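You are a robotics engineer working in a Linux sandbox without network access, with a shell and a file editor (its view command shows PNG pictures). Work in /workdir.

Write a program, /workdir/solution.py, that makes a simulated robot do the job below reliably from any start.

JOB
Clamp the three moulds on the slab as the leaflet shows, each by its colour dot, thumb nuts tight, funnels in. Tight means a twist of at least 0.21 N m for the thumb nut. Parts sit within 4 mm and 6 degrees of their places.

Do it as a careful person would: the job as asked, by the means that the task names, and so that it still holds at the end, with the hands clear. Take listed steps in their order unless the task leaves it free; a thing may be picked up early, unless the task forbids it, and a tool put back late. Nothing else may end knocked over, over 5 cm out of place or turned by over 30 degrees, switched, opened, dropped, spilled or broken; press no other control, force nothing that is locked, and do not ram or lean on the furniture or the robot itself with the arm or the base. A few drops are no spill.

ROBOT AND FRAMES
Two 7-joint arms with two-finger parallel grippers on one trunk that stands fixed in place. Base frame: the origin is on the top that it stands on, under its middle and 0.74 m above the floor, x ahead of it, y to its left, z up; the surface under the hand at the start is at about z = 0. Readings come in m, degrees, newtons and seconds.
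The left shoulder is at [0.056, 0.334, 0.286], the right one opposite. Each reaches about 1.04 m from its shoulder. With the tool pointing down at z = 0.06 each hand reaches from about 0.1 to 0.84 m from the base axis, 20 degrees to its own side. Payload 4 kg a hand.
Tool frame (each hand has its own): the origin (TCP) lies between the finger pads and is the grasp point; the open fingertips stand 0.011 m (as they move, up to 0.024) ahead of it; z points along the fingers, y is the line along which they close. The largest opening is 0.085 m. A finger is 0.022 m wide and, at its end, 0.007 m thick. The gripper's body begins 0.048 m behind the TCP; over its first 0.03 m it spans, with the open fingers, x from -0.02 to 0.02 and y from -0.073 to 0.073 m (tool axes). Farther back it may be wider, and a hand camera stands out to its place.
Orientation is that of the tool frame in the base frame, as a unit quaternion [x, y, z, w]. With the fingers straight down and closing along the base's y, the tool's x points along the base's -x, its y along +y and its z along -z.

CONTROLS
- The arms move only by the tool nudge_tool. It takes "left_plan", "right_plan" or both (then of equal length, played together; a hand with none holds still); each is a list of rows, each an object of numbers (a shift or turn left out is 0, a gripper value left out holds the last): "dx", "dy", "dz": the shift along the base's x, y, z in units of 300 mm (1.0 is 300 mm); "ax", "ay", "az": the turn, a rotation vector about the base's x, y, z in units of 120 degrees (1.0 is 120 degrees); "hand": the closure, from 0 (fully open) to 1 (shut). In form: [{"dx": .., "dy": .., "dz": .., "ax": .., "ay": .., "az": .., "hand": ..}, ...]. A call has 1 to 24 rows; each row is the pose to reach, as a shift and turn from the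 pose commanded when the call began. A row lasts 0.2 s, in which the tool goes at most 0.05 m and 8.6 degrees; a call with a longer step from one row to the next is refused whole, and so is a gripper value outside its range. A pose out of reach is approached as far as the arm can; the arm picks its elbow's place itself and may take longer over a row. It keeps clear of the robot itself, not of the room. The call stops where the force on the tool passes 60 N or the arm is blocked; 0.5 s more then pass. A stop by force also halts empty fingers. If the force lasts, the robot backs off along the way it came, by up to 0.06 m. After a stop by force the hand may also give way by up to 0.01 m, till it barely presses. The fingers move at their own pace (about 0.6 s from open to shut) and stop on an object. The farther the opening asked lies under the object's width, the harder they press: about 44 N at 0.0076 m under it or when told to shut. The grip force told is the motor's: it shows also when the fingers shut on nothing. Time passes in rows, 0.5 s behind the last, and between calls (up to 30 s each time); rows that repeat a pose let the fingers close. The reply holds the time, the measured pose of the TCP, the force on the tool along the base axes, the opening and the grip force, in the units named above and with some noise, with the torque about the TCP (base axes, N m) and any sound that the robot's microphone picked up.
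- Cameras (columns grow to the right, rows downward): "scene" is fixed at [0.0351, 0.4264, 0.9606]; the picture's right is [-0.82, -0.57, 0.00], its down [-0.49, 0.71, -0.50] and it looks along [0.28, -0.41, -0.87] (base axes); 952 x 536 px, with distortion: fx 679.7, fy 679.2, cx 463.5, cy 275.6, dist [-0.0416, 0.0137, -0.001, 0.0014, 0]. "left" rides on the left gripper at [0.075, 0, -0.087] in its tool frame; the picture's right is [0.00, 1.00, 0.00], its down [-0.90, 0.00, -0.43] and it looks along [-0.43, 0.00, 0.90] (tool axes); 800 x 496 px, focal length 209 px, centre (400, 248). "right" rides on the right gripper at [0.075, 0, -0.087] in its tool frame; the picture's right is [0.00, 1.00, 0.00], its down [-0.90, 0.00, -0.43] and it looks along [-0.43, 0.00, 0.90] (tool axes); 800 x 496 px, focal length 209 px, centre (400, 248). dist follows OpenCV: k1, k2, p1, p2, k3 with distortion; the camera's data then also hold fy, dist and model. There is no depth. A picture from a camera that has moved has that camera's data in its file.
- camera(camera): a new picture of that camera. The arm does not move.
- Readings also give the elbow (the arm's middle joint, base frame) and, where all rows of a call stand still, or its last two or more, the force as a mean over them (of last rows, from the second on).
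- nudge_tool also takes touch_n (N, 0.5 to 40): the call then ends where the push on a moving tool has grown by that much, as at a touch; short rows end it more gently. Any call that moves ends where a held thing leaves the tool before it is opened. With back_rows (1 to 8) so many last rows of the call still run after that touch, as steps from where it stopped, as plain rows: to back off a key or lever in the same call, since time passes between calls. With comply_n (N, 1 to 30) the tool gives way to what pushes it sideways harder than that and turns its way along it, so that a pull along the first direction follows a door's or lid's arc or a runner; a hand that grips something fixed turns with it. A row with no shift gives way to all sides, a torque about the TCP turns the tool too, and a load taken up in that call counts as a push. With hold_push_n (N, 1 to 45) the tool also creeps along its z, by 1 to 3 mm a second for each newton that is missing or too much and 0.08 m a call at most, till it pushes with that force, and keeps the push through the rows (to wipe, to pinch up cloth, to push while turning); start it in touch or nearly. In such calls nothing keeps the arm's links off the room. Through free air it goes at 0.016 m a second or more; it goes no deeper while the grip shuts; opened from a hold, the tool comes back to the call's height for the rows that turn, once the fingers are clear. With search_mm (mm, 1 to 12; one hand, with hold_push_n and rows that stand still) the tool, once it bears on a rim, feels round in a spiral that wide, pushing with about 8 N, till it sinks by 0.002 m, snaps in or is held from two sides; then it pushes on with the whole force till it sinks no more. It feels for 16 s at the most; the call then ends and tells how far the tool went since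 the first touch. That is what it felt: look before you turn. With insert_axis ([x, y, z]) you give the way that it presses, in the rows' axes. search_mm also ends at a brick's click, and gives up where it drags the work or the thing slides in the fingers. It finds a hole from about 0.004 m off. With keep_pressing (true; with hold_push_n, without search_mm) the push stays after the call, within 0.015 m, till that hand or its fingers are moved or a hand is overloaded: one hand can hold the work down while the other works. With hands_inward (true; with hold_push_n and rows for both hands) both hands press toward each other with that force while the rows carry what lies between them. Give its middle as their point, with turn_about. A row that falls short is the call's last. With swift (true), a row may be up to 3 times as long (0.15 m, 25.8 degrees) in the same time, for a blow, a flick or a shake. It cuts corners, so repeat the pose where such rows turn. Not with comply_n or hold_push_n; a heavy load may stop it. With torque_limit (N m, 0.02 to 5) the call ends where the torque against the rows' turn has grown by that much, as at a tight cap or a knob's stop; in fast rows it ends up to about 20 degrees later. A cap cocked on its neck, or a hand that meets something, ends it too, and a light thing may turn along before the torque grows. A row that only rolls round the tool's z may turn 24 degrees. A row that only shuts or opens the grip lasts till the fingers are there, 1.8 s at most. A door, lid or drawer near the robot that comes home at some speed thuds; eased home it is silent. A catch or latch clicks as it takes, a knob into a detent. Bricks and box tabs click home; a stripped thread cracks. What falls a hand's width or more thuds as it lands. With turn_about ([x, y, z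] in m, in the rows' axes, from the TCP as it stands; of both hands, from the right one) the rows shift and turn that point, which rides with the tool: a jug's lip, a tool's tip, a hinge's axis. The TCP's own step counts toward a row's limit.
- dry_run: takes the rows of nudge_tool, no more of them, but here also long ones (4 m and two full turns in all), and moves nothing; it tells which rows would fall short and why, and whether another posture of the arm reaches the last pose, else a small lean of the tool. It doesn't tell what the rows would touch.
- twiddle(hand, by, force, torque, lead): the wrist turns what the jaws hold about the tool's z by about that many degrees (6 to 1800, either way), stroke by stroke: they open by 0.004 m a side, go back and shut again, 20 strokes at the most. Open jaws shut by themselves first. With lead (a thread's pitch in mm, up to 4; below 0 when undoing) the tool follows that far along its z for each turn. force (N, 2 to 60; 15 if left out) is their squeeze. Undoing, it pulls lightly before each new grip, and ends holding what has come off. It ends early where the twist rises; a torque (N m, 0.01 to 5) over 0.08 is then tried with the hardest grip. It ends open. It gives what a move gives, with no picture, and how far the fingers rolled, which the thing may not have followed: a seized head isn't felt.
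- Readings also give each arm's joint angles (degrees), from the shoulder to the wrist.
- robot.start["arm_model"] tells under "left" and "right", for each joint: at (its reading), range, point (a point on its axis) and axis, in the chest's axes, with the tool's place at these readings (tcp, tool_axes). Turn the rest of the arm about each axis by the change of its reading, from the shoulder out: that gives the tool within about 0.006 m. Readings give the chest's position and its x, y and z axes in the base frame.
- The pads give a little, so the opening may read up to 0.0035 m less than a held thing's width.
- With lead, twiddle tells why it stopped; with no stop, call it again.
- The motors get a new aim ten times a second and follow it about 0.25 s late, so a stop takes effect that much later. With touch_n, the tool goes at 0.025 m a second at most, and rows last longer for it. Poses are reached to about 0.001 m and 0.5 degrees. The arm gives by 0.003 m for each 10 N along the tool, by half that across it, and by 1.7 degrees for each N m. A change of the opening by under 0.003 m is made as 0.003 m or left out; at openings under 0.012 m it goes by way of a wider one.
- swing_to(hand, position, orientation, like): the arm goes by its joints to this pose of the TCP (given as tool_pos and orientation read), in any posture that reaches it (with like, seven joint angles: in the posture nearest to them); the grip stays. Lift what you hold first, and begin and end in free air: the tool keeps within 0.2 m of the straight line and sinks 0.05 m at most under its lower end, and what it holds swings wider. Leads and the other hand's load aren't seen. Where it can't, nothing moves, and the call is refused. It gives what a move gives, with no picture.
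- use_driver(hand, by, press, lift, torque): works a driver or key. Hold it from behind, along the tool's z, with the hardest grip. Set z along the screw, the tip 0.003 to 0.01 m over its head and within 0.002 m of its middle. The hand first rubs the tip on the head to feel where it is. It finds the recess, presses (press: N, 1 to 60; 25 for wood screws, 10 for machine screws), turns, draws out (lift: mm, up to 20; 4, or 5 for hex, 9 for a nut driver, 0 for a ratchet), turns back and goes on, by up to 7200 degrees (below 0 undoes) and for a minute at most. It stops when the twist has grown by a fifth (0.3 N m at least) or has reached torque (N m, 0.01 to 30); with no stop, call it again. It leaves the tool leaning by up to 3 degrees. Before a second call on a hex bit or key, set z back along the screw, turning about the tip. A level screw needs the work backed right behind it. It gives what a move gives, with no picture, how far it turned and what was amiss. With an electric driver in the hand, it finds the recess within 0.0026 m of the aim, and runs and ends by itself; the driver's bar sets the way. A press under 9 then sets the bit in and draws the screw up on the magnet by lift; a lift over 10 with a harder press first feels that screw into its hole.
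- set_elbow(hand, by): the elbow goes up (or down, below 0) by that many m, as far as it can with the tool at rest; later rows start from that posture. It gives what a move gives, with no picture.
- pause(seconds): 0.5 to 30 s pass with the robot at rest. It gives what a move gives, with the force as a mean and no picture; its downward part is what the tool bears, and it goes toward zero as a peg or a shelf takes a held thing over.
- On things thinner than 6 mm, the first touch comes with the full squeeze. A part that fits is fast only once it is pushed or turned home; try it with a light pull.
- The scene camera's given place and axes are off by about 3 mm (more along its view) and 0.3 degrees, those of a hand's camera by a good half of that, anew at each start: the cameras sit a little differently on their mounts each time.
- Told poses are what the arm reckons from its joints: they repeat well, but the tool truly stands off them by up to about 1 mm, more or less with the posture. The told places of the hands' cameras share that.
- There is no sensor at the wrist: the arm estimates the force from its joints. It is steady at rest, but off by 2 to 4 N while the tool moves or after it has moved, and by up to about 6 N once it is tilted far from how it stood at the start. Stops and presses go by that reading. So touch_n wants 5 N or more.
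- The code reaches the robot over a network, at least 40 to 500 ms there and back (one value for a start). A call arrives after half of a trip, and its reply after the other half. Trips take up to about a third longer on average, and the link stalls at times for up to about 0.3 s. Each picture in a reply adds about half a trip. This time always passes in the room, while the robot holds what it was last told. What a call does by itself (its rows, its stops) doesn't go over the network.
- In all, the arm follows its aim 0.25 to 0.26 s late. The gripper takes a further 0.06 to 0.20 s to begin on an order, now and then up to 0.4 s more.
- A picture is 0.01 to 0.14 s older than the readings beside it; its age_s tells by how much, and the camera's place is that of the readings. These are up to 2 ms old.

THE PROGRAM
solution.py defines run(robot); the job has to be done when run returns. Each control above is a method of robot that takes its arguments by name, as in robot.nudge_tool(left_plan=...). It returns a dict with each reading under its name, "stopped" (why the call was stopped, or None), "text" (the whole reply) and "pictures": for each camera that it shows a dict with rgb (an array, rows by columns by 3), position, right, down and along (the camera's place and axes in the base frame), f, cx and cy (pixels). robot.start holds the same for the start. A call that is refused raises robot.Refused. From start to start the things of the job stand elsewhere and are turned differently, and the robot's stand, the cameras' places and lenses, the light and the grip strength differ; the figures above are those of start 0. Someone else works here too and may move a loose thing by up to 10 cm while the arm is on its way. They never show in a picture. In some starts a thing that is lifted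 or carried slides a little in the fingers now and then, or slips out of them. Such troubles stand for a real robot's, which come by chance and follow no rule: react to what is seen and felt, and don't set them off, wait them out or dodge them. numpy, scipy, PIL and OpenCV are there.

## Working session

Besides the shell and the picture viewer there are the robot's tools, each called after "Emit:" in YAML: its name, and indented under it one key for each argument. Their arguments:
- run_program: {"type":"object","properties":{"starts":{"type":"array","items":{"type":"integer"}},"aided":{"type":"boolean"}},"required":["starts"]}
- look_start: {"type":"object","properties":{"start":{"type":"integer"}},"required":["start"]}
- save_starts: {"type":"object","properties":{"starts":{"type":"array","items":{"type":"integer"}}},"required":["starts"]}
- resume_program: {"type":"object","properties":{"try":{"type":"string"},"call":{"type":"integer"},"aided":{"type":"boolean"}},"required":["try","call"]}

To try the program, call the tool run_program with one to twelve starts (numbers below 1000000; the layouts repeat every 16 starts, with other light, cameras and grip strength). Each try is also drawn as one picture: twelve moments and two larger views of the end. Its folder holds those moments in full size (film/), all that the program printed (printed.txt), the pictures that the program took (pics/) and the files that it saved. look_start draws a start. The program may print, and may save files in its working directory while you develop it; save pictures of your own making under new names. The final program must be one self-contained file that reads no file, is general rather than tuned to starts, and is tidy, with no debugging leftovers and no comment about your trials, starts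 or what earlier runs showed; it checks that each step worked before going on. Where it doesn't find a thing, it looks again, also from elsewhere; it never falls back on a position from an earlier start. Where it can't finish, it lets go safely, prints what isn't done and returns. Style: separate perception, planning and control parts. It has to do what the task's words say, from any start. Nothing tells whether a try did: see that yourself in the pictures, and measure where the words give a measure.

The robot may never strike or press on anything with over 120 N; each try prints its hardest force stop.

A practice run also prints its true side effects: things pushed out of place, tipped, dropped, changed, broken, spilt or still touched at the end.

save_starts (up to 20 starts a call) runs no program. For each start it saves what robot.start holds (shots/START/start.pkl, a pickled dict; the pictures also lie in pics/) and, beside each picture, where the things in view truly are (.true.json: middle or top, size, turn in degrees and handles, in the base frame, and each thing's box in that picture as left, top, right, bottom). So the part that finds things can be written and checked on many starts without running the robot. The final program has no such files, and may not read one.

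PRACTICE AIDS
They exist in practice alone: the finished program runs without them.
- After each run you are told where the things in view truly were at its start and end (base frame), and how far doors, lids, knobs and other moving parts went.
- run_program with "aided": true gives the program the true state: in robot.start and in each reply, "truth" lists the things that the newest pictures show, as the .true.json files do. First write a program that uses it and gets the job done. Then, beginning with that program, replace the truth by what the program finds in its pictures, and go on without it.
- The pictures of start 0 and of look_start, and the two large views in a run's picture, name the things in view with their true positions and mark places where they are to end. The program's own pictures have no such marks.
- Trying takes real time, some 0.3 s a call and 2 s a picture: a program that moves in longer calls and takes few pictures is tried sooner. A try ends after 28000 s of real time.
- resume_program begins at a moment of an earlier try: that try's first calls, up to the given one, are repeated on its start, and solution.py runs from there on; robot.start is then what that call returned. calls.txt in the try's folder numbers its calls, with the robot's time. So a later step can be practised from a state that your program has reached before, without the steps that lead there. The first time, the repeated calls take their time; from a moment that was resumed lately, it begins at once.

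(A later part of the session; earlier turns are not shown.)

```bash
cd /workdir; cat src/00_header.py src/10_geometry.py src/20_parts.py
```

```text
"""Clamp three moulds on the slab: frame, blocks, covers, bar, thumb nuts, funnels."""

import copy
import itertools
from contextlib import suppress
from dataclasses import dataclass, field, replace
from functools import cached_property

import cv2
import numpy as np
from scipy import ndimage
from scipy.sparse.csgraph import shortest_path
from scipy.spatial.transform import Rotation

# ============================================================================
# Geometry: poses are 4 x 4 matrices, lengths are metres, angles are degrees
# ============================================================================

X, Y, Z = np.eye(3)


def pose(position=(0, 0, 0), rotation=np.eye(3)):
    matrix = np.eye(4)
    matrix[:3, :3], matrix[:3, 3] = rotation, position
    return matrix


def shift(x=0.0, y=0.0, z=0.0):
    return pose((x, y, z))


def turn(axis, degrees):
    return pose(rotation=Rotation.from_rotvec(np.radians(degrees) * unit(axis)).as_matrix())


def unit(vector):
    vector = np.asarray(vector, float)
    return vector / np.maximum(np.linalg.norm(vector, axis=-1, keepdims=True), 1e-12)


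def inverse(matrix):
    return pose(-matrix[:3, :3].T @ matrix[:3, 3], matrix[:3, :3].T)


def apply(matrix, points):
    return np.asarray(points, float) @ matrix[:3, :3].T + matrix[:3, 3]


def twist(step):
    """The pose for six numbers: a shift and a rotation vector in radians."""
    return pose(step[:3], Rotation.from_rotvec(step[3:]).as_matrix())


def difference(start, end):
    """The shift and the rotation vector (degrees) from one pose to another, in base axes."""
    rotation = Rotation.from_matrix(end[:3, :3] @ start[:3, :3].T)
    return end[:3, 3] - start[:3, 3], rotation.as_rotvec(degrees=True)


def between(start, end, share):
    offset, rotation = difference(start, end)
    turned = Rotation.from_rotvec(share * rotation, degrees=True).as_matrix()
    return pose(start[:3, 3] + share * offset, turned @ start[:3, :3])


def distance(first, second):
    return float(np.linalg.norm(first[:3, 3] - second[:3, 3]))


def angle(first, second):
    return float(np.degrees(np.arccos(np.clip(unit(first) @ unit(second), -1, 1))))


def yaw_of(matrix):
    return float(np.degrees(np.arctan2(matrix[1, 0], matrix[0, 0])))


def tilt_of(matrix):
    return angle(matrix[:3, 2], Z)


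def along(axis, position=(0, 0, 0)):
    """A pose whose z lies on the given axis, reached from upright by the shortest turn."""
    hinge = np.cross(Z, axis)
    return pose(position) @ turn(hinge if np.linalg.norm(hinge) > 1e-9 else X, angle(Z, axis))


def turns_of(place, count):
    return [place @ turn(Z, yaw) for yaw in np.arange(count) * 360 / count]


DOWN = turn(Y, 180)


class Solid:
    """A box, or a cylinder along its z, used for hiding and for clearance."""

    def __init__(self, place, half, is_round=False):
        self.place, self.half, self.is_round = place, np.asarray(half, float), is_round

    @classmethod
    def box(cls, xs, ys, zs):
        spans = np.array([xs, ys, zs], float)
        return cls(pose(spans.mean(1)), np.abs(spans[:, 1] - spans[:, 0]) / 2)

    @classmethod
    def rod(cls, start, end, radius):
        start, end = np.array(start, float), np.array(end, float)
        half = (radius, radius, np.linalg.norm(end - start) / 2)
        return cls(along(end - start, (start + end) / 2), half, True)

    def moved(self, matrix):
        return Solid(matrix @ self.place, self.half, self.is_round)

    def local(self, points):
        return (points - self.place[:3, 3]) @ self.place[:3, :3]

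    def gap(self, points):
        """The signed distance of points from the surface."""
        local = np.abs(self.local(points))
        if self.is_round:
            over = np.stack([np.hypot(local[..., 0], local[..., 1]), local[..., 2]], -1) - self.half[1:]
        else:
            over = local - self.half
        return np.linalg.norm(np.maximum(over, 0), axis=-1) + np.minimum(over.max(-1), 0)

    def hides(self, eye, points, grow=0.0):
        """Whether the solid, grown by a margin, lies between the eye and each point."""
        start, half = self.local(eye), self.half + grow
        ray = self.local(points) - start
        ray[np.abs(ray) < 1e-9] = 1e-9
        first, second = (-half - start) / ray, (half - start) / ray
        enter, leave = np.minimum(first, second), np.maximum(first, second)
        if self.is_round:
            square = (ray[:, :2] ** 2).sum(1)
            middle = -(ray[:, :2] @ start[:2]) / square
            reach = middle ** 2 - (start[:2] @ start[:2] - half[0] ** 2) / square
            reach = np.sign(reach) * np.sqrt(np.abs(reach))
            enter[:, :2], leave[:, :2] = (middle - reach)[:, None], (middle + reach)[:, None]
        return np.maximum(enter.max(1), 0) < np.minimum(leave.min(1), 1)

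    def corners(self):
        if self.is_round:
            ring = circle(1.0, 12)[:, :2]
            points = [(x, y, z) for x, y in ring for z in (-1, 1)]
        else:
            points = list(itertools.product((-1, 1), repeat=3))
        return apply(self.place, np.array(points) * self.half)

    def surface(self, spacing):
        """Rows of a point on the surface and its outward normal, which is as long as its patch is large."""
        def cuts(half):
            count = int(np.clip(round(2 * half / spacing), 1, 24))
            return (2 * np.arange(count) + 1 - count) * half / count

        rows = []
        if self.is_round:
            (radius, _, half), ring = self.half, circle(1.0, 14)
            for z in cuts(half):
                rows.append(np.hstack([radius * ring + z * Z, ring * 4 * np.pi * radius * half / len(cuts(half)) / 14]))
            for side, share in itertools.product((-1, 1), (0.5, 0.87)):
                rows.append(np.hstack([share * radius * ring + side * half * Z, np.tile(side * np.pi * radius ** 2 / 28 * Z, (14, 1))]))
        for axis, side in itertools.product(range(3), () if self.is_round else (-1, 1)):
            lines = [[side * half] if index == axis else cuts(half) for index, half in enumerate(self.half)]
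            points = np.array(list(itertools.product(*lines)))
            area = 4 * self.half.prod() / self.half[axis] / len(points)
            rows.append(np.hstack([points, np.tile(side * area * np.eye(3)[axis], (len(points), 1))]))
        rows = np.vstack(rows)
        return np.hstack([apply(self.place, rows[:, :3]), rows[:, 3:] @ self.place[:3, :3].T])


def circle(radius, count):
    turns = np.linspace(0, 2 * np.pi, count, endpoint=False)
    return radius * np.stack([np.cos(turns), np.sin(turns), 0 * turns], 1)


# ============================================================================
# The parts and the robot's body
# ============================================================================

COLOURS = ("pink", "blue", "yellow")
SLAB_TOP, FRAME_FOOT, STUD_TOP, STUD_X = 0.0203, 0.022, 0.090, 0.122
PITCH = 0.060  # between pockets, dots and funnel holes
STATIONS = (-PITCH, 0.0, PITCH)
DOT_Y = -0.041
RAIL, POST = 0.012, 0.046
BLOCK, PIN, COVER, BAR, HOLDER = 0.0237, 0.006, 0.022, 0.012, 0.027
BAR_TOP = FRAME_FOOT + POST + BAR
NUT, SPOUT, FUNNEL = 0.017, 0.016, 0.044
LEAFLET_BOARD = shift(y=-0.096) @ turn(X, 60)


def span(length, middle=0.0):
    return middle - length / 2, middle + length / 2


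class Shape:
    """A part's rigid form: its sharp edges, its turned profiles and the solids that fill it."""

    def __init__(self, size):
        self.size = np.array(size)
        self.solids, self.profiles = [], []
        self.edges = np.zeros((0, 13))  # point, tangent, both faces' normals, drawn on a face

    def add_edge(self, points, tangents, first, second, on_face=False):
        columns = tuple(np.broadcast_arrays(points, tangents, first, second))
        flags = np.full((len(points), 1), float(on_face))
        self.edges = np.vstack([self.edges, np.hstack(columns + (flags,))])

    def add_line(self, start, end, first, second):
        length = np.linalg.norm(end - start)
        shares = np.linspace(0.002 / length, 1 - 0.002 / length, int(np.clip(length / 0.003, 2, 50)))
        self.add_edge(start + shares[:, None] * (end - start), unit(end - start), first, second)

    def add_box(self, xs, ys, zs, hollow=False, footless=False):
        """The edges of a block or, if hollow, of a pocket that goes right through."""
        spans = (xs, ys, zs)
        for axis, i, j in itertools.product(range(3), (0, 1), (0, 1)):
            if (hollow and axis == 2) or (footless and axis != 2 and j == 0):
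                continue
            a, b = [other for other in range(3) if other != axis]
            ends = np.zeros((2, 3))
            ends[:, axis], ends[:, a], ends[:, b] = spans[axis], spans[a][i], spans[b][j]
            first = np.eye(3)[a] * (2 * i - 1) * (-1 if hollow else 1)
            self.add_line(*ends, first, np.eye(3)[b] * (2 * j - 1))

    def add_block(self, xs, ys, zs, footless=False):
        self.add_box(xs, ys, zs, footless=footless)
        self.solids.append(Solid.box(xs, ys, zs))

    def add_hole(self, centre, radius, facing=Z):
        ring = circle(1.0, 16)
        self.add_edge(np.array(centre) + radius * ring, np.cross(Z, ring), facing, -ring, True)

    @cached_property
    def surface(self):
        """Patches of the outer surface, as Solid.surface gives them."""
        rows = np.vstack([solid.surface(0.007) for solid in self.solids])
        just_outside = rows[:, :3] + 0.0005 * unit(rows[:, 3:])
        return rows[np.min([solid.gap(just_outside) for solid in self.solids], 0) > 0]

    @cached_property
    def corners(self):
        return np.vstack([solid.corners() for solid in self.solids])

    def squeezed(self, axis, width):
        """The shape of a soft part that is pressed to a width along one of its axes."""
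        scale, shape = np.where(np.arange(3) == axis, width / self.size, 1), copy.copy(self)
        shape.edges = np.hstack([self.edges[:, :3] * scale, self.edges[:, 3:]])
        shape.solids = [Solid(self.solids[0].place, self.solids[0].half * scale)] + self.solids[1:]
        return shape

    def outline(self, eye):
        """Rows of point, tangent, way out of the material and on-face flag, as seen from the eye."""
        point, tangent, first, second, on_face = np.split(self.edges, [3, 6, 9, 12], axis=1)
        view = unit(eye - point)
        facing_first, facing_second = (first * view).sum(1), (second * view).sum(1)
        shown = np.where(on_face[:, 0] > 0, facing_first > 0.2, facing_first * facing_second < 0)
        rows = [np.hstack([point, tangent, np.where(on_face > 0, second, first + second), on_face])[shown]]
        for profile, centre in self.profiles:
            rows += [flanks(low, high, centre, eye) for low, high in zip(profile, profile[1:])]
        rows = np.vstack(rows)
        for solid in self.solids:
            rows = rows[~solid.hides(eye, rows[:, :3], -0.0003)]
        return rows


def flanks(low, high, centre, eye):
    """The two lines along which the eye grazes a cone, given by (radius, height) at both ends."""
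    (outward, upward), offset = unit([high[1] - low[1], low[0] - high[0]]), eye - centre
    count = min(int(np.linalg.norm(high - low) / 0.002), 12)
    if outward < 0.1 or count < 2:
        return np.zeros((0, 10))
    cosine = (low[0] - upward * (offset[2] - low[1]) / outward) / max(np.hypot(*offset[:2]), 1e-6)
    if abs(cosine) > 0.98:
        return np.zeros((0, 10))
    rows = []
    for side in (-1, 1):
        bearing = np.arctan2(offset[1], offset[0]) + side * np.arccos(cosine)
        radial = np.array([np.cos(bearing), np.sin(bearing), 0])
        start, end = (centre + radius * radial + height * Z for radius, height in (low, high))
        rest = np.r_[unit(end - start), outward * radial + upward * Z, 0]
        rows += [np.r_[start + share * (end - start), rest] for share in np.linspace(0.1, 0.9, count)]
    return np.array(rows)


def slab_shape():
    shape = Shape((0.310, 0.110, SLAB_TOP))
    shape.add_block(span(0.310), span(0.110), (0, SLAB_TOP))
    for x in STATIONS:
        shape.add_hole((x, DOT_Y, SLAB_TOP), 0.0079)
    for x in (-STUD_X, STUD_X):
        shape.solids.append(Solid.rod((x, 0, SLAB_TOP), (x, 0, STUD_TOP), 0.004))
    return shape


def frame_shape():
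    shape = Shape((0.276, 0.054, POST))
    length, width = 0.0512, 0.0432  # of a pocket
    shape.add_box(span(0.276), span(0.0542), (0, RAIL))
    for x in STATIONS:
        shape.add_box(span(length, x), span(width), (0, RAIL), hollow=True)
    for side in (-1, 1):
        shape.add_block(span(0.0262, side * STUD_X), span(0.0321), (RAIL, POST), footless=True)
        shape.add_hole((side * STUD_X, 0, POST), 0.0044)
        shape.solids += [
            Solid.box(span(0.276), (side * width / 2, side * 0.027), (0, RAIL)),
            Solid.box(span(PITCH - length, side * PITCH / 2), span(0.054), (0, RAIL)),
            Solid.box((side * (PITCH + length / 2), side * 0.138), span(0.054), (0, RAIL))]
    return shape


def plank_shape(length, width, height, holes=(), radius=0.0):
    shape = Shape((length, width, height))
    shape.add_block(span(length), span(width), (0, height))
    for x in holes:
        shape.add_hole((x, 0, height), radius)
    return shape


def block_shape():
    shape = plank_shape(0.0502, 0.0422, BLOCK)
    for side in (-1, 1):
        foot = np.array([side * 0.0185, side * 0.0145, BLOCK])
        shape.solids.append(Solid.rod(foot, foot + PIN * Z, 0.003))
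    return shape


def nut_shape():
    shape = Shape((0.031, 0.0285, NUT))
    ring = circle(1.0, 48)
    ring *= 0.0148 + 0.0011 * np.cos(6 * np.arctan2(ring[:, 1:2], ring[:, :1]))
    tangents = unit(np.roll(ring, -1, 0) - np.roll(ring, 1, 0))
    for height, facing in ((0.0048, -Z), (NUT, Z)):
        shape.add_edge(ring + height * Z, tangents, facing, np.cross(tangents, Z))
    shape.add_hole((0, 0, NUT), 0.0042)
    shape.solids += [Solid.rod((0, 0, 0.0048), (0, 0, NUT), 0.0137), Solid.rod((0, 0, 0), (0, 0, 0.0048), 0.008)]
    return shape


def funnel_shape():
    shape = Shape((0.036, 0.036, FUNNEL))
    profile = np.array([(0.0042, 0), (0.0042, SPOUT), (0.009, SPOUT), (0.009, 0.018), (0.018, 0.032), (0.018, FUNNEL)])
    shape.profiles.append((profile, np.zeros(3)))
    for before, corner, after, count in (((0, 0), *profile[:2], 10), (*profile[1:4], 20),
                                         (*profile[3:6], 40), (*profile[4:6], (0, FUNNEL), 40)):
        ring = circle(1.0, count)
        normals = [unit((b[1] - a[1]) * ring + (a[0] - b[0]) * Z) for a, b in ((before, corner), (corner, after))]
        shape.add_edge(corner[0] * ring + corner[1] * Z, np.cross(Z, ring), *normals)
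    shape.solids += [Solid.rod((0, 0, low), (0, 0, high), radius) for low, high, radius in (
        (0, SPOUT, 0.0042), (SPOUT, 0.025, 0.009), (0.025, 0.032, 0.0135), (0.032, FUNNEL, 0.018))]
    return shape


def leaflet_shape():
    """A board that leans back on its stand; it faces the way of -y."""
    shape = Shape((0.420, 0.193, 0.265))
    corners = apply(LEAFLET_BOARD, [(-0.21, 0, 0), (0.21, 0, 0), (0.21, 0.305, 0), (-0.21, 0.305, 0)])
    for start, end in zip(corners, np.roll(corners, -1, 0)):
        shape.add_line(start, end, LEAFLET_BOARD[:3, 2], unit((start + end) / 2 - corners.mean(0)))
    shape.edges[:, -1] = 1
    shape.solids += [Solid.box(span(0.420), (0, 0.305), (-0.006, 0)).moved(LEAFLET_BOARD),
                     Solid.box(span(0.420), span(0.193), (0, 0.004)), Solid.box(span(0.36), (-0.01, 0.03), (0, 0.14))]
    return shape


SHAPES = {
    "slab": slab_shape(),
    "frame": frame_shape(),
    "block": block_shape(),
    "cover": plank_shape(0.0501, 0.0421, COVER, (0,), 0.007),
    "bar": plank_shape(0.276, 0.0322, BAR, STATIONS + (-STUD_X, STUD_X), 0.0046),
    "holder": plank_shape(0.170, 0.0441, HOLDER, STATIONS, 0.0047),
    "nut": nut_shape(),
    "funnel": funnel_shape(),
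    "leaflet": leaflet_shape(),
}


@dataclass(eq=False)
class Thing:
    """A part on the bench; the origin of its pose is the middle of its foot."""

    kind: str
    pose: np.ndarray
    colour: str = ""
    fitted: bool = False  # it is in its place in the assembly
    pressed: Shape | None = None  # its shape while the fingers deform it
    shunned: tuple = ()  # the holds on it that have led to trouble

    @property
    def shape(self):
        return self.pressed or SHAPES[self.kind]

    @property
    def name(self):
        return f"{self.colour} {self.kind}".strip()

    @property
    def material(self):
        return self.colour or {"frame": "wood", "holder": "wood", "bar": "brown"}.get(self.kind, "grey")

    @property
    def middle(self):
        return apply(self.pose, self.shape.size[2] / 2 * Z)

    @property
    def corners(self):
        return apply(self.pose, self.shape.corners)

    def solids(self):
        return [solid.moved(self.pose) for solid in self.shape.solids]


LONG, SOFT, ROUND = ("frame", "bar"), ("block", "cover"), ("nut", "funnel")
LYING_TILT = 65.5  # of a funnel that rests on its spout and its cup
# The turns that give each part's ways to lie: upright, on a side, upside down.
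RESTS = {kind: [np.eye(4)] for kind in SHAPES}
RESTS.update(dict.fromkeys(SOFT, [np.eye(4), turn(X, 90), turn(Y, 90), turn(X, 180)]))
RESTS.update(bar=[np.eye(4), turn(X, 90)], nut=[np.eye(4), turn(Y, 90), turn(Y, 180)],
             funnel=[np.eye(4), turn(Y, LYING_TILT), turn(Y, 90), turn(Y, 180)])


def quarter_turns(place):
    """0 for a part that is about upright, 1 for one on its side and 2 for one that is upside down."""
    return round(tilt_of(place) / 90)


def resting(kind, rotation):
    """The pose of a part that is turned so and rests on the table with its middle over the origin."""
    shape = SHAPES[kind]
    place = rotation @ shift(z=-shape.size[2] / 2)
    return shift(z=-apply(place, shape.corners)[:, 2].min()) @ place


TRUNK = [Solid.rod((0, 0, 0), (0, 0, 0.055), 0.052), Solid.rod((0, 0, 0), (0, 0, 0.08), 0.04),
         Solid.box((-0.11, 0.08), span(0.065), (0.075, 0.115)), Solid.rod((0, 0, 0.1), (-0.16, 0, 0.72), 0.02),
         Solid.box((-0.19, -0.06), span(0.28), (0.72, 0.92))]
CAMERA_MOUNT = shift(0.075, 0, -0.087) @ turn(Y, -25.5) @ turn(Z, 90)
FULL_OPENING = 0.0853
FINGER_WIDTH = 0.022


def finger_reach(opening):
    """How far the fingertips stand ahead of the tool's origin; they swing on 57 mm links."""
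    return -0.0325 + np.sqrt(0.0572 ** 2 - (opening / 2 - 0.005) ** 2)


def hand_balls(opening):
    """Rows of centre and radius, in the tool frame, that cover the gripper and its camera."""
    tip, half = finger_reach(opening), opening / 2
    balls = [(0, y, -0.069, 0.022) for y in (-0.018, 0, 0.018)]
    balls += [(0, 0, z, 0.04) for z in (-0.12, -0.15, -0.19, -0.23, -0.27)]
    balls += [(0.079, 0, -0.098, 0.022), (0.05, 0, -0.113, 0.01), (-0.042, 0, -0.1, 0.024)]
    balls += [(0.058, y, -0.152, 0.024) for y in (-0.028, 0, 0.028)]
    for side in (-1, 1):
        for back, thickness in ((0.001, 0.007), (0.008, 0.010), (0.016, 0.011), (0.026, 0.011), (0.036, 0.011)):
            balls += [(x, side * (half + y), tip - back, 0.001)
                      for x in (-0.01, -0.0033, 0.0033, 0.01) for y in (0.001, thickness - 0.001)]
        knuckle = np.array([half + 0.009, tip - 0.049])
        for share in (0, 0.33, 0.67, 1):
            y, z = (1 - share) * knuckle + share * np.array([0.015, -0.075])
            balls += [(x, side * y, z, 0.011) for x in (-0.009, 0.009)]
            y, z = (1 - share) * (knuckle + [0.012, -0.003]) + share * np.array([0.064, -0.08])
            balls.append((0, side * y, z, 0.013))
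    return np.array(balls)


def hand_solids(opening):
    """The parts of the gripper that stand in its camera's view, in the tool frame."""
    tip, half = finger_reach(opening), opening / 2
    solids = [Solid.box(span(0.062), span(0.08), (-0.2, -0.065)), Solid.box(span(0.026), span(0.05), (-0.07, -0.048))]
    for side in (-1, 1):
        solids += [Solid.box(span(FINGER_WIDTH), (side * half, side * (half + 0.008)), (tip - 0.04, tip)),
                   Solid.box(span(0.016), (side * half, side * (half + 0.013)), (tip - 0.045, tip - 0.015))]
        knuckle = np.array([0, side * (half + 0.009), tip - 0.047])
        for start, end, width in ((knuckle, (0, side * 0.012, -0.08), 0.041),
                                  (knuckle + [0, side * 0.012, -0.002], (0, side * 0.066, -0.085), 0.03)):
            link = Solid.rod(start, end, 0.01)
            solids.append(Solid(link.place, (width / 2, 0.01, link.half[2] + 0.007)))
    return solids
```

```bash
cd /workdir; cat src/30_perception.py src/35_detection.py | head -c 29500
```

```text
# ============================================================================
# Perception: pictures, colours and the fit of a part's outline
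# ============================================================================

# Each material's tint: the logarithms of red and of blue over green.
TINTS = {"table": (-0.24, -0.22), "grey": (-0.01, -0.01), "wood": (0.22, -0.39), "brown": (0.36, -0.34),
         "yellow": (0.26, -1.1), "pink": (0.62, 0.25), "blue": (-0.72, 0.3), "teal": (-0.55, -0.07)}
MATERIALS = list(TINTS)
BRASS = [MATERIALS.index(name) for name in ("yellow", "wood")]
UNSEEN = 255


class View:
    """A picture from a hand's camera, with its place and the robot's parts that block it."""

    def __init__(self, picture, place, tool, blockers):
        self.place, self.tool, self.blockers = place, tool, blockers
        self.focal, self.centre = picture["f"], np.array([picture["cx"], picture["cy"]]) - 0.5
        self.image = cv2.GaussianBlur(picture["rgb"].astype(np.float32), (0, 0), 0.6)
        soft = cv2.GaussianBlur(self.image, (0, 0), 0.6) + 4
        tint, tints = np.log(soft[..., ::2] / soft[..., 1:2]), np.array(list(TINTS.values()), np.float32)
        table, self.table_level = tints[0], 90.0
        for radius in (0.16, 0.08):
            near = np.linalg.norm(tint[::4, ::4] - table, axis=2) < radius
            if near.sum() > 300:
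                table, self.table_level = np.median(tint[::4, ::4][near], 0), np.median(soft[::4, ::4, 1][near])
        self.labels = ((tint + tints[0] - table) @ tints.T - (tints ** 2).sum(1) / 2).argmax(2).astype(np.uint8)

    @property
    def eye(self):
        return self.place[:3, 3]

    def depth(self, points):
        return (points - self.eye) @ self.place[:3, 2]

    def project(self, points):
        local = (points - self.eye) @ self.place[:3, :3]
        return self.focal * local[..., :2] / np.maximum(local[..., 2:], 1e-3) + self.centre

    def shows(self, points, solids=(), grow=0.0015):
        """Whether each point is in the picture, with neither the robot nor a solid before it."""
        pixels = self.project(points)
        shown = (self.depth(points) > 0.03) & ((pixels > 3) & (pixels < np.array(self.image.shape[1::-1]) - 4)).all(1)
        for solid in itertools.chain(self.blockers, solids):
            if shown.any():
                shown[shown] = ~solid.hides(self.eye, points[shown], grow)
        return shown

    def colours(self, pixels):
        return cv2.remap(self.image, pixels.astype(np.float32), None, cv2.INTER_CUBIC, borderMode=cv2.BORDER_REPLICATE)

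    def shades(self, points):
        """The logarithm of the brightness at some points."""
        return np.log(self.colours(self.project(points)[None])[0].mean(1).clip(0) + 4)

    @cached_property
    def open_labels(self):
        """The labels, with UNSEEN wherever the robot hides the table."""
        height, width = self.labels.shape
        pixels = np.stack(np.meshgrid(np.arange(1.5, width, 4), np.arange(1.5, height, 4)), -1)
        rays = np.dstack([(pixels - self.centre) / self.focal, np.ones(pixels.shape[:2])]) @ self.place[:3, :3].T
        ground = self.eye + rays * (self.eye[2] / np.maximum(-rays[..., 2:], 0.15))
        shown = self.shows(ground.reshape(-1, 3), grow=0.003).reshape(ground.shape[:2]).astype(np.uint8)
        return np.where(cv2.resize(shown, (width, height), interpolation=cv2.INTER_NEAREST), self.labels, UNSEEN)

    def labels_at(self, points, labels=None):
        labels = self.open_labels if labels is None else labels
        return cv2.remap(labels, self.project(points).astype(np.float32), None, cv2.INTER_NEAREST, borderValue=UNSEEN)

    def is_made_of(self, material, pixels):
        columns, rows = np.moveaxis(np.clip(np.rint(pixels), 0, np.array(self.labels.shape[::-1]) - 1).astype(int), -1, 0)
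        return self.labels[rows, columns] == MATERIALS.index(material)


class Trace:
    """A thing's outline as some views should show it, with the edges found across each of its points."""

    STEP = 0.25  # pixels between the samples across the outline

    def __init__(self, views, thing, solids, reach):
        self.offsets = np.arange(-reach, reach + self.STEP, self.STEP)
        parts = [self.sample(view, thing, solids) for view in views]
        self.points, self.slopes, self.contrast, self.strength, self.inside = (np.concatenate(part) for part in zip(*parts))
        self.view_index = np.repeat(np.arange(len(views)), [len(part[0]) for part in parts])

    def sample(self, view, thing, solids):
        rows = thing.shape.outline(apply(inverse(thing.pose), view.eye))
        rows = rows[view.shows(apply(thing.pose, rows[:, :3]), solids)]
        if not len(rows):
            return (np.zeros((0, 3)),) * 2 + (np.zeros((0, len(self.offsets))),) * 3
        points, rotation = apply(thing.pose, rows[:, :3]), thing.pose[:3, :3]
        pixels = view.project(points)
        rates = (view.project(points[:, None] + 1e-5 * np.eye(3)) - pixels[:, None]) / 1e-5
        normals = unit(np.einsum("ni,nij->nj", rows[:, 3:6] @ rotation.T, rates))[:, ::-1] * [1, -1]
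        slopes = np.einsum("nij,nj->ni", rates, normals)
        outward = np.where((slopes * (rows[:, 6:9] @ rotation.T)).sum(1, keepdims=True) < 0, -1, 1)
        normals, slopes = normals * outward, slopes * outward

        def across(extra):
            return pixels[:, None] + (self.offsets + extra)[:, None] * normals[:, None]

        inner, outer = view.colours(across(-0.5)), view.colours(across(0.5))
        contrast = np.linalg.norm(outer - inner, axis=2)
        relative = contrast / ((inner + outer).mean(2) / 2 + 25)
        inside = view.is_made_of(thing.material, across(-1.5)) | view.is_made_of(thing.material, across(-2.5))
        outside = ~view.is_made_of(thing.material, across(2.5)) | (rows[:, 9:] > 0)
        strength = relative / (relative + 0.12) * (0.25 + inside * (0.4 + 0.35 * outside))
        return points, slopes, contrast, strength, inside

    def rates(self, frame):
        """Pixels by which each point crosses its edge for a shift along and a turn about a frame's axes."""
        return np.hstack([self.slopes @ frame[:3, :3], np.cross(self.points - frame[:3, 3], self.slopes) @ frame[:3, :3]])

    def search(self, rates, spread):
        """The step, within about twice the spread, that lays the outline on the strongest edges."""
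        random = np.random.default_rng(0)
        pick = slice(None, None, len(rates) // 200 + 1)
        rates, rows = rates[pick], np.arange(len(rates[pick]))
        steps = random.standard_normal((2400, 6)) * spread * np.linspace(0, 1.3, 2400)[:, None] ** 0.3
        for blur in (2.0, 1.2, 0.6, 0.3):
            strength = ndimage.gaussian_filter1d(self.strength[pick], blur / self.STEP, axis=1)
            index = np.clip(np.rint((steps @ rates.T - self.offsets[0]) / self.STEP), 0, len(self.offsets) - 1)
            score = strength[rows, index.astype(int)].mean(1) - 0.002 * ((steps / spread) ** 2).sum(1)
            best = steps[np.argsort(-score)[:30]]
            scatter = np.linalg.cholesky(np.linalg.inv(rates.T @ rates / len(rates) / (0.4 * blur) ** 2 + np.diag(4 / spread ** 2)))
            steps = np.vstack([best, np.repeat(best, 30, 0) + random.standard_normal((900, 6)) @ scatter.T])
        return best[0]

    def edges(self, width):
        """Each point's offset to its nearest clear edge, and that edge's weight."""
        peaks = (self.contrast == ndimage.maximum_filter1d(self.contrast, 5, axis=1)) * self.strength
        peaks = peaks * np.exp(-0.5 * (self.offsets / width) ** 2)
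        rows, index = np.arange(len(peaks)), peaks[:, 2:-2].argmax(1) + 2
        before, at, after = (self.contrast[rows, index + step] for step in (-2, 0, 2))
        fine = np.clip((before - after) / np.minimum(2 * (before - 2 * at + after), -1e-6), -0.5, 0.5)
        return self.offsets[index] + 2 * self.STEP * fine, self.strength[rows, index]

    def solve(self, rates, spread, drift, width):
        """The robust least-squares step towards the edges, and its covariance; drift is the step so far."""
        offsets, weights = self.edges(width)
        step = np.zeros(len(spread))
        for _ in range(5):
            trust = weights ** 2 / (1 + ((offsets - rates @ step) / (0.6 * width)) ** 2) ** 2 / 0.4 ** 2
            covariance = np.linalg.inv(rates.T @ (rates * trust[:, None]) + np.diag(spread ** -2.0))
            step = covariance @ (rates.T @ (trust * offsets) - drift / spread ** 2)
        return step, covariance

    def agreement(self):
        """The share of the outline that lies on an edge, with the thing's colour inside it."""
        offsets, weights = self.edges(1.0)
        return float(((np.abs(offsets) < 1.1) & (weights > 0.2)).mean())


@dataclass
class Fit:
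    pose: np.ndarray
    agreement: float = 0.0
    points: int = 0
    errors: np.ndarray = field(default_factory=lambda: np.full(6, np.inf))
    cautious: np.ndarray = None  # the pose moved only in the ways that the view shows well


def spread_of(x, y, z, about_x, about_y, about_z):
    """Standard deviations along and about a frame's axes, from millimetres and degrees."""
    return np.r_[np.array([x, y, z]) / 1000, np.radians([about_x, about_y, about_z])]


def fit_outline(views, thing, solids, spread, frame=None):
    """Fit a thing to the views, moving it along and about a frame's axes (by default the base's, at its middle)."""
    trial = replace(thing)
    frame = pose(thing.middle) if frame is None else frame
    radius = np.linalg.norm(thing.shape.size) / 2
    nearest = max(min(np.linalg.norm(view.eye - thing.middle) for view in views), 0.08)
    wide = np.clip(2.2 * (spread[:3].max() + radius * spread[3:].max()) * views[0].focal / nearest, 4, 30)
    drift = np.zeros(6)
    for reach, width in ((wide, None), (5, None), (3, 1.2), (3, 0.8), (3, 0.6)):
        trace = Trace(views, trial, solids, reach)
        if len(trace.points) < 8:
            return Fit(thing.pose)
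        rates = trace.rates(frame)
        if width is None:
            step = trace.search(rates, spread if reach == wide else np.minimum(spread, spread_of(1, 1, 1, 2, 2, 2)))
        else:
            step, covariance = trace.solve(rates, spread, drift, width)
        drift += step
        trial.pose = frame @ twist(drift) @ inverse(frame) @ thing.pose
    prior = np.diag((spread / 2.5) ** 2)
    cautious = frame @ twist(prior @ np.linalg.solve(prior + 20 * covariance, drift)) @ inverse(frame) @ thing.pose
    return Fit(trial.pose, trace.agreement(), len(trace.points), np.sqrt(np.diag(covariance)), cautious)


# ============================================================================
# Perception: finding the parts and everything else that stands on the table
# ============================================================================

WORK_AREA = ((-0.15, 1.02), (-0.85, 0.85))
CUP = 0.038  # the height of the middle of a funnel's cup
GOOD_AGREEMENT = 0.6


def grid(area, cell, height=0.0):
    xs, ys = (np.arange(low, high, cell) for low, high in area)
    return np.stack(np.broadcast_arrays(xs[:, None], ys, height), -1)


class TopView:
    """What several views agree on about an area of the table, as seen from straight above."""

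    CELL = 0.003

    def __init__(self, views, area):
        self.views, self.ground, self.layers = views, grid(area, self.CELL), {}
        self.weights = [np.linalg.norm(self.ground - view.eye, axis=2) ** -3 for view in views]

    def labels(self, heights):
        """Each view's labels at these heights over each cell."""
        for height in set(heights) - set(self.layers):
            self.layers[height] = [view.labels_at(self.ground + height * Z) for view in self.views]
        return np.stack([self.layers[height] for height in heights], 1)

    def evidence(self, material, heights, backdrops):
        """For each cell, how surely the material fills it (1 to -1) and how surely it lies bare (1 to -1)."""
        labels = self.labels(heights)
        seen = (labels != UNSEEN).all(1) * np.array(self.weights)
        filled = ((labels == MATERIALS.index(material)).all(1) * seen).sum(0) / np.maximum(seen.sum(0), 1e-6)
        bare = np.isin(labels, [MATERIALS.index(name) for name in backdrops]).any((0, 1))
        known = seen.any(0)
        return np.float32(known * (2 * filled - 1)), np.float32(known * (2 * bare * (1 - filled) - 1))

    def match(self, material, heights, solids, yaws, count, backdrops=("table",)):
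        """The best places, as poses on the table, for a section through the solids at these heights."""
        filled, bare = self.evidence(material, heights, backdrops)
        radius = max(np.linalg.norm(solid.corners()[:, :2], axis=1).max() for solid in solids) + 0.015
        cells = np.arange(-int(radius / self.CELL), int(radius / self.CELL) + 1) * self.CELL
        section = np.stack(np.broadcast_arrays(cells[:, None], cells, np.mean(heights)), -1)
        scores = []
        for yaw in yaws:
            gap = np.min([solid.moved(turn(Z, yaw)).gap(section) for solid in solids], 0)
            inside, around = np.float32(gap < 0), np.float32((gap > 0.004) & (gap < 0.013))
            scores.append(cv2.filter2D(filled, -1, 0.6 * inside / inside.sum(), borderType=cv2.BORDER_CONSTANT)
                          + cv2.filter2D(bare, -1, 0.4 * around / around.sum(), borderType=cv2.BORDER_CONSTANT))
        best, turns = np.max(scores, 0), np.argmax(scores, 0)
        peaks = np.argwhere((best == ndimage.maximum_filter(best, 9)) & (best > 0.3))
        places = []
        for peak in map(tuple, peaks[np.argsort(-best[tuple(peaks.T)])]):
            if len(places) < count and all(np.linalg.norm(self.ground[peak] - place[:3, 3]) > 0.02 for place in places):
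                places.append(pose(self.ground[peak]) @ turn(Z, yaws[turns[peak]]))
        return places


def solids_of(things, *without):
    return [solid for thing in things if thing not in without for solid in thing.solids()]


def region_of(view, solids, margin, share=0.0):
    """The pixels that some solids cover, each grown by a margin and by a share of its size."""
    region = np.zeros(view.labels.shape, np.uint8)
    for solid in solids:
        corners = Solid(solid.place, solid.half + margin + share * solid.half.max(), solid.is_round).corners()
        corners = np.linspace(corners[:, None], corners, 9).reshape(-1, 3)
        corners = corners[view.depth(corners) > 0.02]
        if len(corners):
            cv2.fillConvexPoly(region, cv2.convexHull(np.rint(view.project(corners)).astype(np.int32)), 1)
    return region > 0


def nearest_views(views, thing, solids, count=1):
    """The views that show most of the thing, and show it largest."""
    points = apply(thing.pose, thing.shape.edges[::5, :3])
    merits = np.array([view.shows(points, solids).mean() ** 2 / np.linalg.norm(view.eye - thing.middle) for view in views])
    return [views[index] for index in np.argsort(-merits)[:count] if merits[index] >= 0.4 * merits.max()]


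def confirm(views, guess, things, spread):
    """Fit a guess in its best view and check it in the next best; returns its mean agreement and the thing."""
    solids = [solid for other in things if distance(other.pose, guess.pose) < 0.3 for solid in other.solids()]
    best, *others = nearest_views(views, guess, solids, 3)
    fits = [fit_outline([best], guess, solids, spread)]
    if fits[0].points < 20 or fits[0].agreement < GOOD_AGREEMENT - 0.1:
        return 0.0, guess
    thing = Thing(guess.kind, fits[0].pose, guess.colour)
    fits += [fit_outline([view], thing, solids, np.minimum(spread, spread_of(2, 2, 1, 1, 1, 2))) for view in others]
    return np.average([fit.agreement for fit in fits], weights=[fit.points for fit in fits]), thing


def brightness(views, thing, points):
    """The shades at points of a thing, in its best view."""
    return nearest_views(views, thing, ())[0].shades(apply(thing.pose, points))


def pour_hole_score(views, thing):
    """Above zero for the narrow hole of a cover, below zero for the wide cavity of a block."""
    inner, middle, outer = (brightness(views, thing, circle(radius, 24) + thing.shape.size[2] * Z).mean()
                            for radius in (0.003, 0.0095, 0.0175))
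    return (middle - inner) - 2 * (outer - middle)


def support_under(point, things):
    """The height at which a funnel standing at this point would have its foot."""
    for thing in things:
        x, y = apply(inverse(thing.pose), point)[:2]
        if thing.kind in ("bar", "holder") and (np.abs([x, y]) < thing.shape.size[:2] / 2 + 0.003).all():
            in_hole = thing.kind == "holder" and min(np.hypot(x - station, y) for station in STATIONS) < 0.008
            return thing.pose[2, 3] + thing.shape.size[2] - in_hole * SPOUT
    return 0.0


def lying_funnel(cup, yaw, tilt=LYING_TILT):
    return pose(cup) @ turn(Z, yaw) @ turn(Y, tilt) @ shift(z=-CUP)


class Finder:
    """Finds the parts that are still missing in some views of an area."""

    def __init__(self, views, area, known):
        self.views, self.top, self.things = views, TopView(views, area), list(known)

    def find(self, wanted):
        """The things found for a list of kinds and colours."""
        known = len(self.things)
        for kind, heights, step in (("slab", (0.003, 0.018), 4), ("bar", (0.006,), 3),
                                    ("holder", (0.003, 0.024), 5), ("frame", (0.007,), 3)):
            if (kind, "") in wanted:
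                self.find_long(kind, heights, step)
        for colour in COLOURS:
            self.find_mould_halves(colour, [kind for kind in ("block", "cover") if (kind, colour) in wanted])
        self.find_greys([kind for kind, _ in wanted if kind in ("nut", "funnel")])
        return self.things[known:]

    def is_taken(self, guess):
        """Whether a thing of the same material is already known to be there."""
        return any(solid.gap(guess.middle) < 0.008 for thing in self.things if thing.material == guess.material
                   for solid in thing.solids())

    def ranked(self, guesses, spread):
        results = [confirm(self.views, guess, self.things, spread) for guess in guesses if not self.is_taken(guess)]
        return sorted((result for result in results if result[0] > GOOD_AGREEMENT - 0.1), key=lambda result: -result[0])

    def find_long(self, kind, heights, step):
        places = self.top.match(Thing(kind, np.eye(4)).material, heights, SHAPES[kind].solids, range(0, 180, step), 3)
        flips = (0, 180) if kind == "slab" else (0,)
        guesses = [Thing(kind, place @ turn(Z, flip)) for place in places for flip in flips]
        self.things += [thing for _, thing in self.ranked(guesses, spread_of(5, 5, 1, 0.2, 0.2, 2))[:1]]

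    def find_mould_halves(self, colour, kinds):
        if not kinds:
            return
        places = self.top.match(colour, (0.003, 0.02), SHAPES["cover"].solids, range(0, 180, 15), 4)
        halves = []
        for place in places:
            guesses = [Thing("block", place @ turn(Z, yaw), colour) for yaw in (0, 90)]
            halves += self.ranked(guesses, spread_of(3, 3, 1, 0.2, 0.2, 8))[:1]
        halves = [thing for _, thing in sorted(halves, key=lambda half: -half[0])[:len(kinds)]]
        scores = [pour_hole_score(self.views, thing) for thing in halves]
        for thing, score in zip(halves, scores):
            thing.kind = "cover" if score > (np.mean(scores) if len(halves) == 2 else 0) else "block"
            if thing.kind in kinds:
                self.things.append(thing)

    def find_greys(self, kinds):
        """Nuts and funnels; a funnel may stand, sit in the holder or lie on its side."""
        if not kinds:
            return
        disc, backdrops = [Solid.rod((0, 0, 0), (0, 0, 0.1), 0.014)], ("table", "wood", "brown")
        low, high, higher = (self.top.match("grey", heights, disc, (0,), len(kinds) + 4, backdrops)
                             for heights in ((0.012, 0.02), (0.032, 0.043), (0.044, 0.055)))
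        results = []
        if "nut" in kinds:
            guesses = [Thing("nut", place @ turn(Z, yaw)) for place in low for yaw in (0, 30)]
            results += self.ranked(guesses, spread_of(3, 3, 1, 0.2, 0.2, 10))
        if "funnel" in kinds:
            guesses = [Thing("funnel", shift(z=support_under(place[:3, 3], self.things)) @ place) for place in high + higher]
            results += self.ranked(guesses, spread_of(4, 4, 1, 0.2, 0.2, 0.2))
            guesses = [guess for place in low for guess in self.lying_guesses(place)]
            results += self.ranked(guesses, spread_of(4, 4, 2, 3, 3, 12))
        kinds = list(kinds)
        for _, thing in sorted(results, key=lambda result: -result[0]):
            if thing.kind in kinds and not self.is_taken(thing) and self.has_its_shade(thing):
                kinds.remove(thing.kind)
                self.things.append(thing)

    def lying_guesses(self, place):
        """The three likeliest ways for a funnel to lie at a place."""
        spine = [(0.003, 0), (0.008, 0), (0.013, 0), (0.02, 0.008), (0.03, 0.014), (0.041, 0.016)]
        body = np.array([(0, side * radius, z) for z, radius in spine for side in (-1, 0, 1)])
        beyond = np.array([(0, side * radius, z) for z, radius in ((0.01, 0.011), (0.02, 0.017), (0.054, 0.008)) for side in (-1, 1)])
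        cup = 0.019 + min(support_under(place[:3, 3], self.things), BAR)
        poses = [lying_funnel(apply(place @ turn(Z, yaw), (back, 0, cup)), yaw)
                 for yaw, back in itertools.product(range(0, 360, 15), (0.002, 0.007))]
        solids = solids_of([thing for thing in self.things if distance(thing.pose, place) < 0.2])
        scores = 0
        for model, weight in ((body, 1), (beyond, -0.4)):
            points = np.array([apply(guess, model) for guess in poses])
            shown = np.array([view.shows(points.reshape(-1, 3), solids, -0.001).reshape(points.shape[:2]) for view in self.views])
            grey = np.array([view.labels_at(points) == MATERIALS.index("grey") for view in self.views])
            scores += weight * (grey & shown).sum((0, 2)) / (shown.sum((0, 2)) + 1)
        chosen = []
        for index in np.argsort(-scores):
            if scores[index] > 0.45 and all(angle(poses[index][:3, 2], other[:3, 2]) > 35 for other in chosen):
                chosen.append(poses[index])
        return [Thing("funnel", guess) for guess in chosen[:3]]

    def has_its_shade(self, thing):
        """A nut is much darker than the table in places, and a funnel is lighter in places."""
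        size = thing.shape.size
        body = np.vstack([circle(share * size[0] / 2, 24) + height * size[2] * Z for share, height in ((0.1, 1), (0.7, 0.7), (0.94, 0.97))])
        around = brightness(self.views, thing, apply(inverse(thing.pose), circle(0.035, 24) + thing.middle * [1, 1, 0]))
        shades = brightness(self.views, thing, body)
        if thing.kind == "nut":
            return shades.min() < np.median(around) - 0.4
        return np.percentile(shades, 85) > np.percentile(around, 30) + 0.1


def read_dots(views, slab):
    """The colours of the slab's dots along its x, or None if they do not show as three different ones."""
    colours = []
    for station in STATIONS:
        points = apply(slab.pose, circle(0.003, 8) + (station, DOT_Y, SLAB_TOP))
        labels = np.array([view.labels_at(points[None]) for view in views])
        votes = [(labels == MATERIALS.index(colour)).sum() for colour in COLOURS]
        colours.append(COLOURS[np.argmax(votes)] if max(votes) > 3 else None)
    return colours if set(colours) == set(COLOURS) else None


class Clutter:
    """Whatever else stands on the table: the space over covered ground that no view has seen through."""

    CELL, LEVELS = 0.01, np.arange(0, 0.41, 0.01)
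    TALLEST = 0.28

    def __init__(self, views, things):
        ground = grid(WORK_AREA, self.CELL)
        covered, empty = np.zeros(ground.shape[:2], bool), np.zeros(ground.shape[:2] + self.LEVELS.shape, bool)
        for view in views:
            labels = self.unexplained(view, things)
            covered |= view.labels_at(ground, labels) == 1
            for index in np.flatnonzero(self.LEVELS < view.eye[2] - 0.05):
                empty[..., index] |= view.labels_at(ground + self.LEVELS[index] * Z, labels) == 0
        table = np.zeros(covered.shape, np.uint8)
        patches = ndimage.label(ndimage.binary_opening(empty[..., 0], np.ones((4, 4))))[0]
        bare = (patches > 0) & np.isin(patches, patches[np.linalg.norm(ground - (0.35, 0, 0), axis=2) < 0.35])
        if bare.any():
            cv2.fillConvexPoly(table, cv2.convexHull(np.argwhere(bare)[:, ::-1].astype(np.int32)), 1)
        covered = ndimage.binary_opening(covered & ~empty[..., 0] & (table > 0), np.ones((3, 3)))
        heights = np.where(~empty & (self.LEVELS <= self.TALLEST), self.LEVELS, 0).max(2)
        self.heights = np.where(covered, heights, -1.0)
        self.ground, self.empty, self.table = ground, empty, table > 0
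        self.measure()

    def find_leaflet(self, views):
        """The leaflet, as the leaning board that best fills the largest covered patch, or None."""
        patches, count = ndimage.label(self.heights >= 0)
        sizes = np.bincount(patches.ravel(), minlength=2)[1:]
        if sizes.max() * self.CELL ** 2 < 0.04:
            return None
        spots = self.ground[patches == sizes.argmax() + 1]
        spots = spots[np.linalg.norm(spots - spots.mean(0), axis=1) < 0.09]
        across, up = np.linspace(-0.2, 0.2, 17), np.linspace(0.005, 0.3, 12)
        board = apply(LEAFLET_BOARD, [(x, y, 0) for x in across for y in up[[0, 5, 11]]] + [(x, y, 0) for x in across[::16] for y in up])
        fringe = apply(LEAFLET_BOARD, [(x, 0.005, 0.012) for x in across] + [(x * 1.11, y, 0) for x in across[::16] for y in up])
        best = []
        for yaw in range(0, 360, 2):
            filled, clear = (ndimage.map_coordinates(self.empty, self.cells(spots[:, None] + apply(turn(Z, yaw), points)),
                                                     order=0, mode="nearest").mean(1) for points in (board, fringe))
            scores = clear - 2 * filled
            best.append((scores.max(), yaw, spots[scores.argmax()]))
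        score, yaw, spot = max(best, key=lambda entry: entry[0])
        if score < 0.3:
            return None
        return confirm(views, Thing("leaflet", pose(spot) @ turn(Z, yaw)), [], spread_of(6, 6, 1, 0.2, 0.2, 2))[1]

    @staticmethod
    def unexplained(view, things):
        """A picture of 0 for the table, 1 for anything unknown and UNSEEN for the robot and the parts."""
        other = cv2.morphologyEx(np.uint8(view.labels != MATERIALS.index("table")), cv2.MORPH_OPEN, np.ones((4, 4)))
        known = (view.open_labels == UNSEEN) | region_of(view, solids_of(things), 0.006, 0.05)
        return np.where(known, np.uint8(UNSEEN), other)

    def measure(self):
        filled = self.LEVELS <= self.heights[..., None]
        self.gaps = ndimage.distance_transform_edt(~filled) * self.CELL - 0.008 if filled.any() else np.ones(filled.shape)

    def cells(self, points):
        return np.moveaxis((points - self.ground[0, 0]) / self.CELL, -1, 0)

    def gap(self, points):
        return ndimage.map_coordinates(self.gaps, self.cells(points), order=1, mode="nearest")

    def is_over_table(self, points):
        return ndimage.map_coordinates(self.table, self.cells(points)[:2], order=0).all()

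    def forget(self, thing):
        """Take out what has turned out to be a part."""
        points = self.ground + thing.middle[2] * Z
        part = np.min([solid.gap(points) for solid in thing.solids()], 0) < 0.03
        if (self.heights[part] >= 0).any():
            self.heights[part] = -1.0
            self.measure()
```

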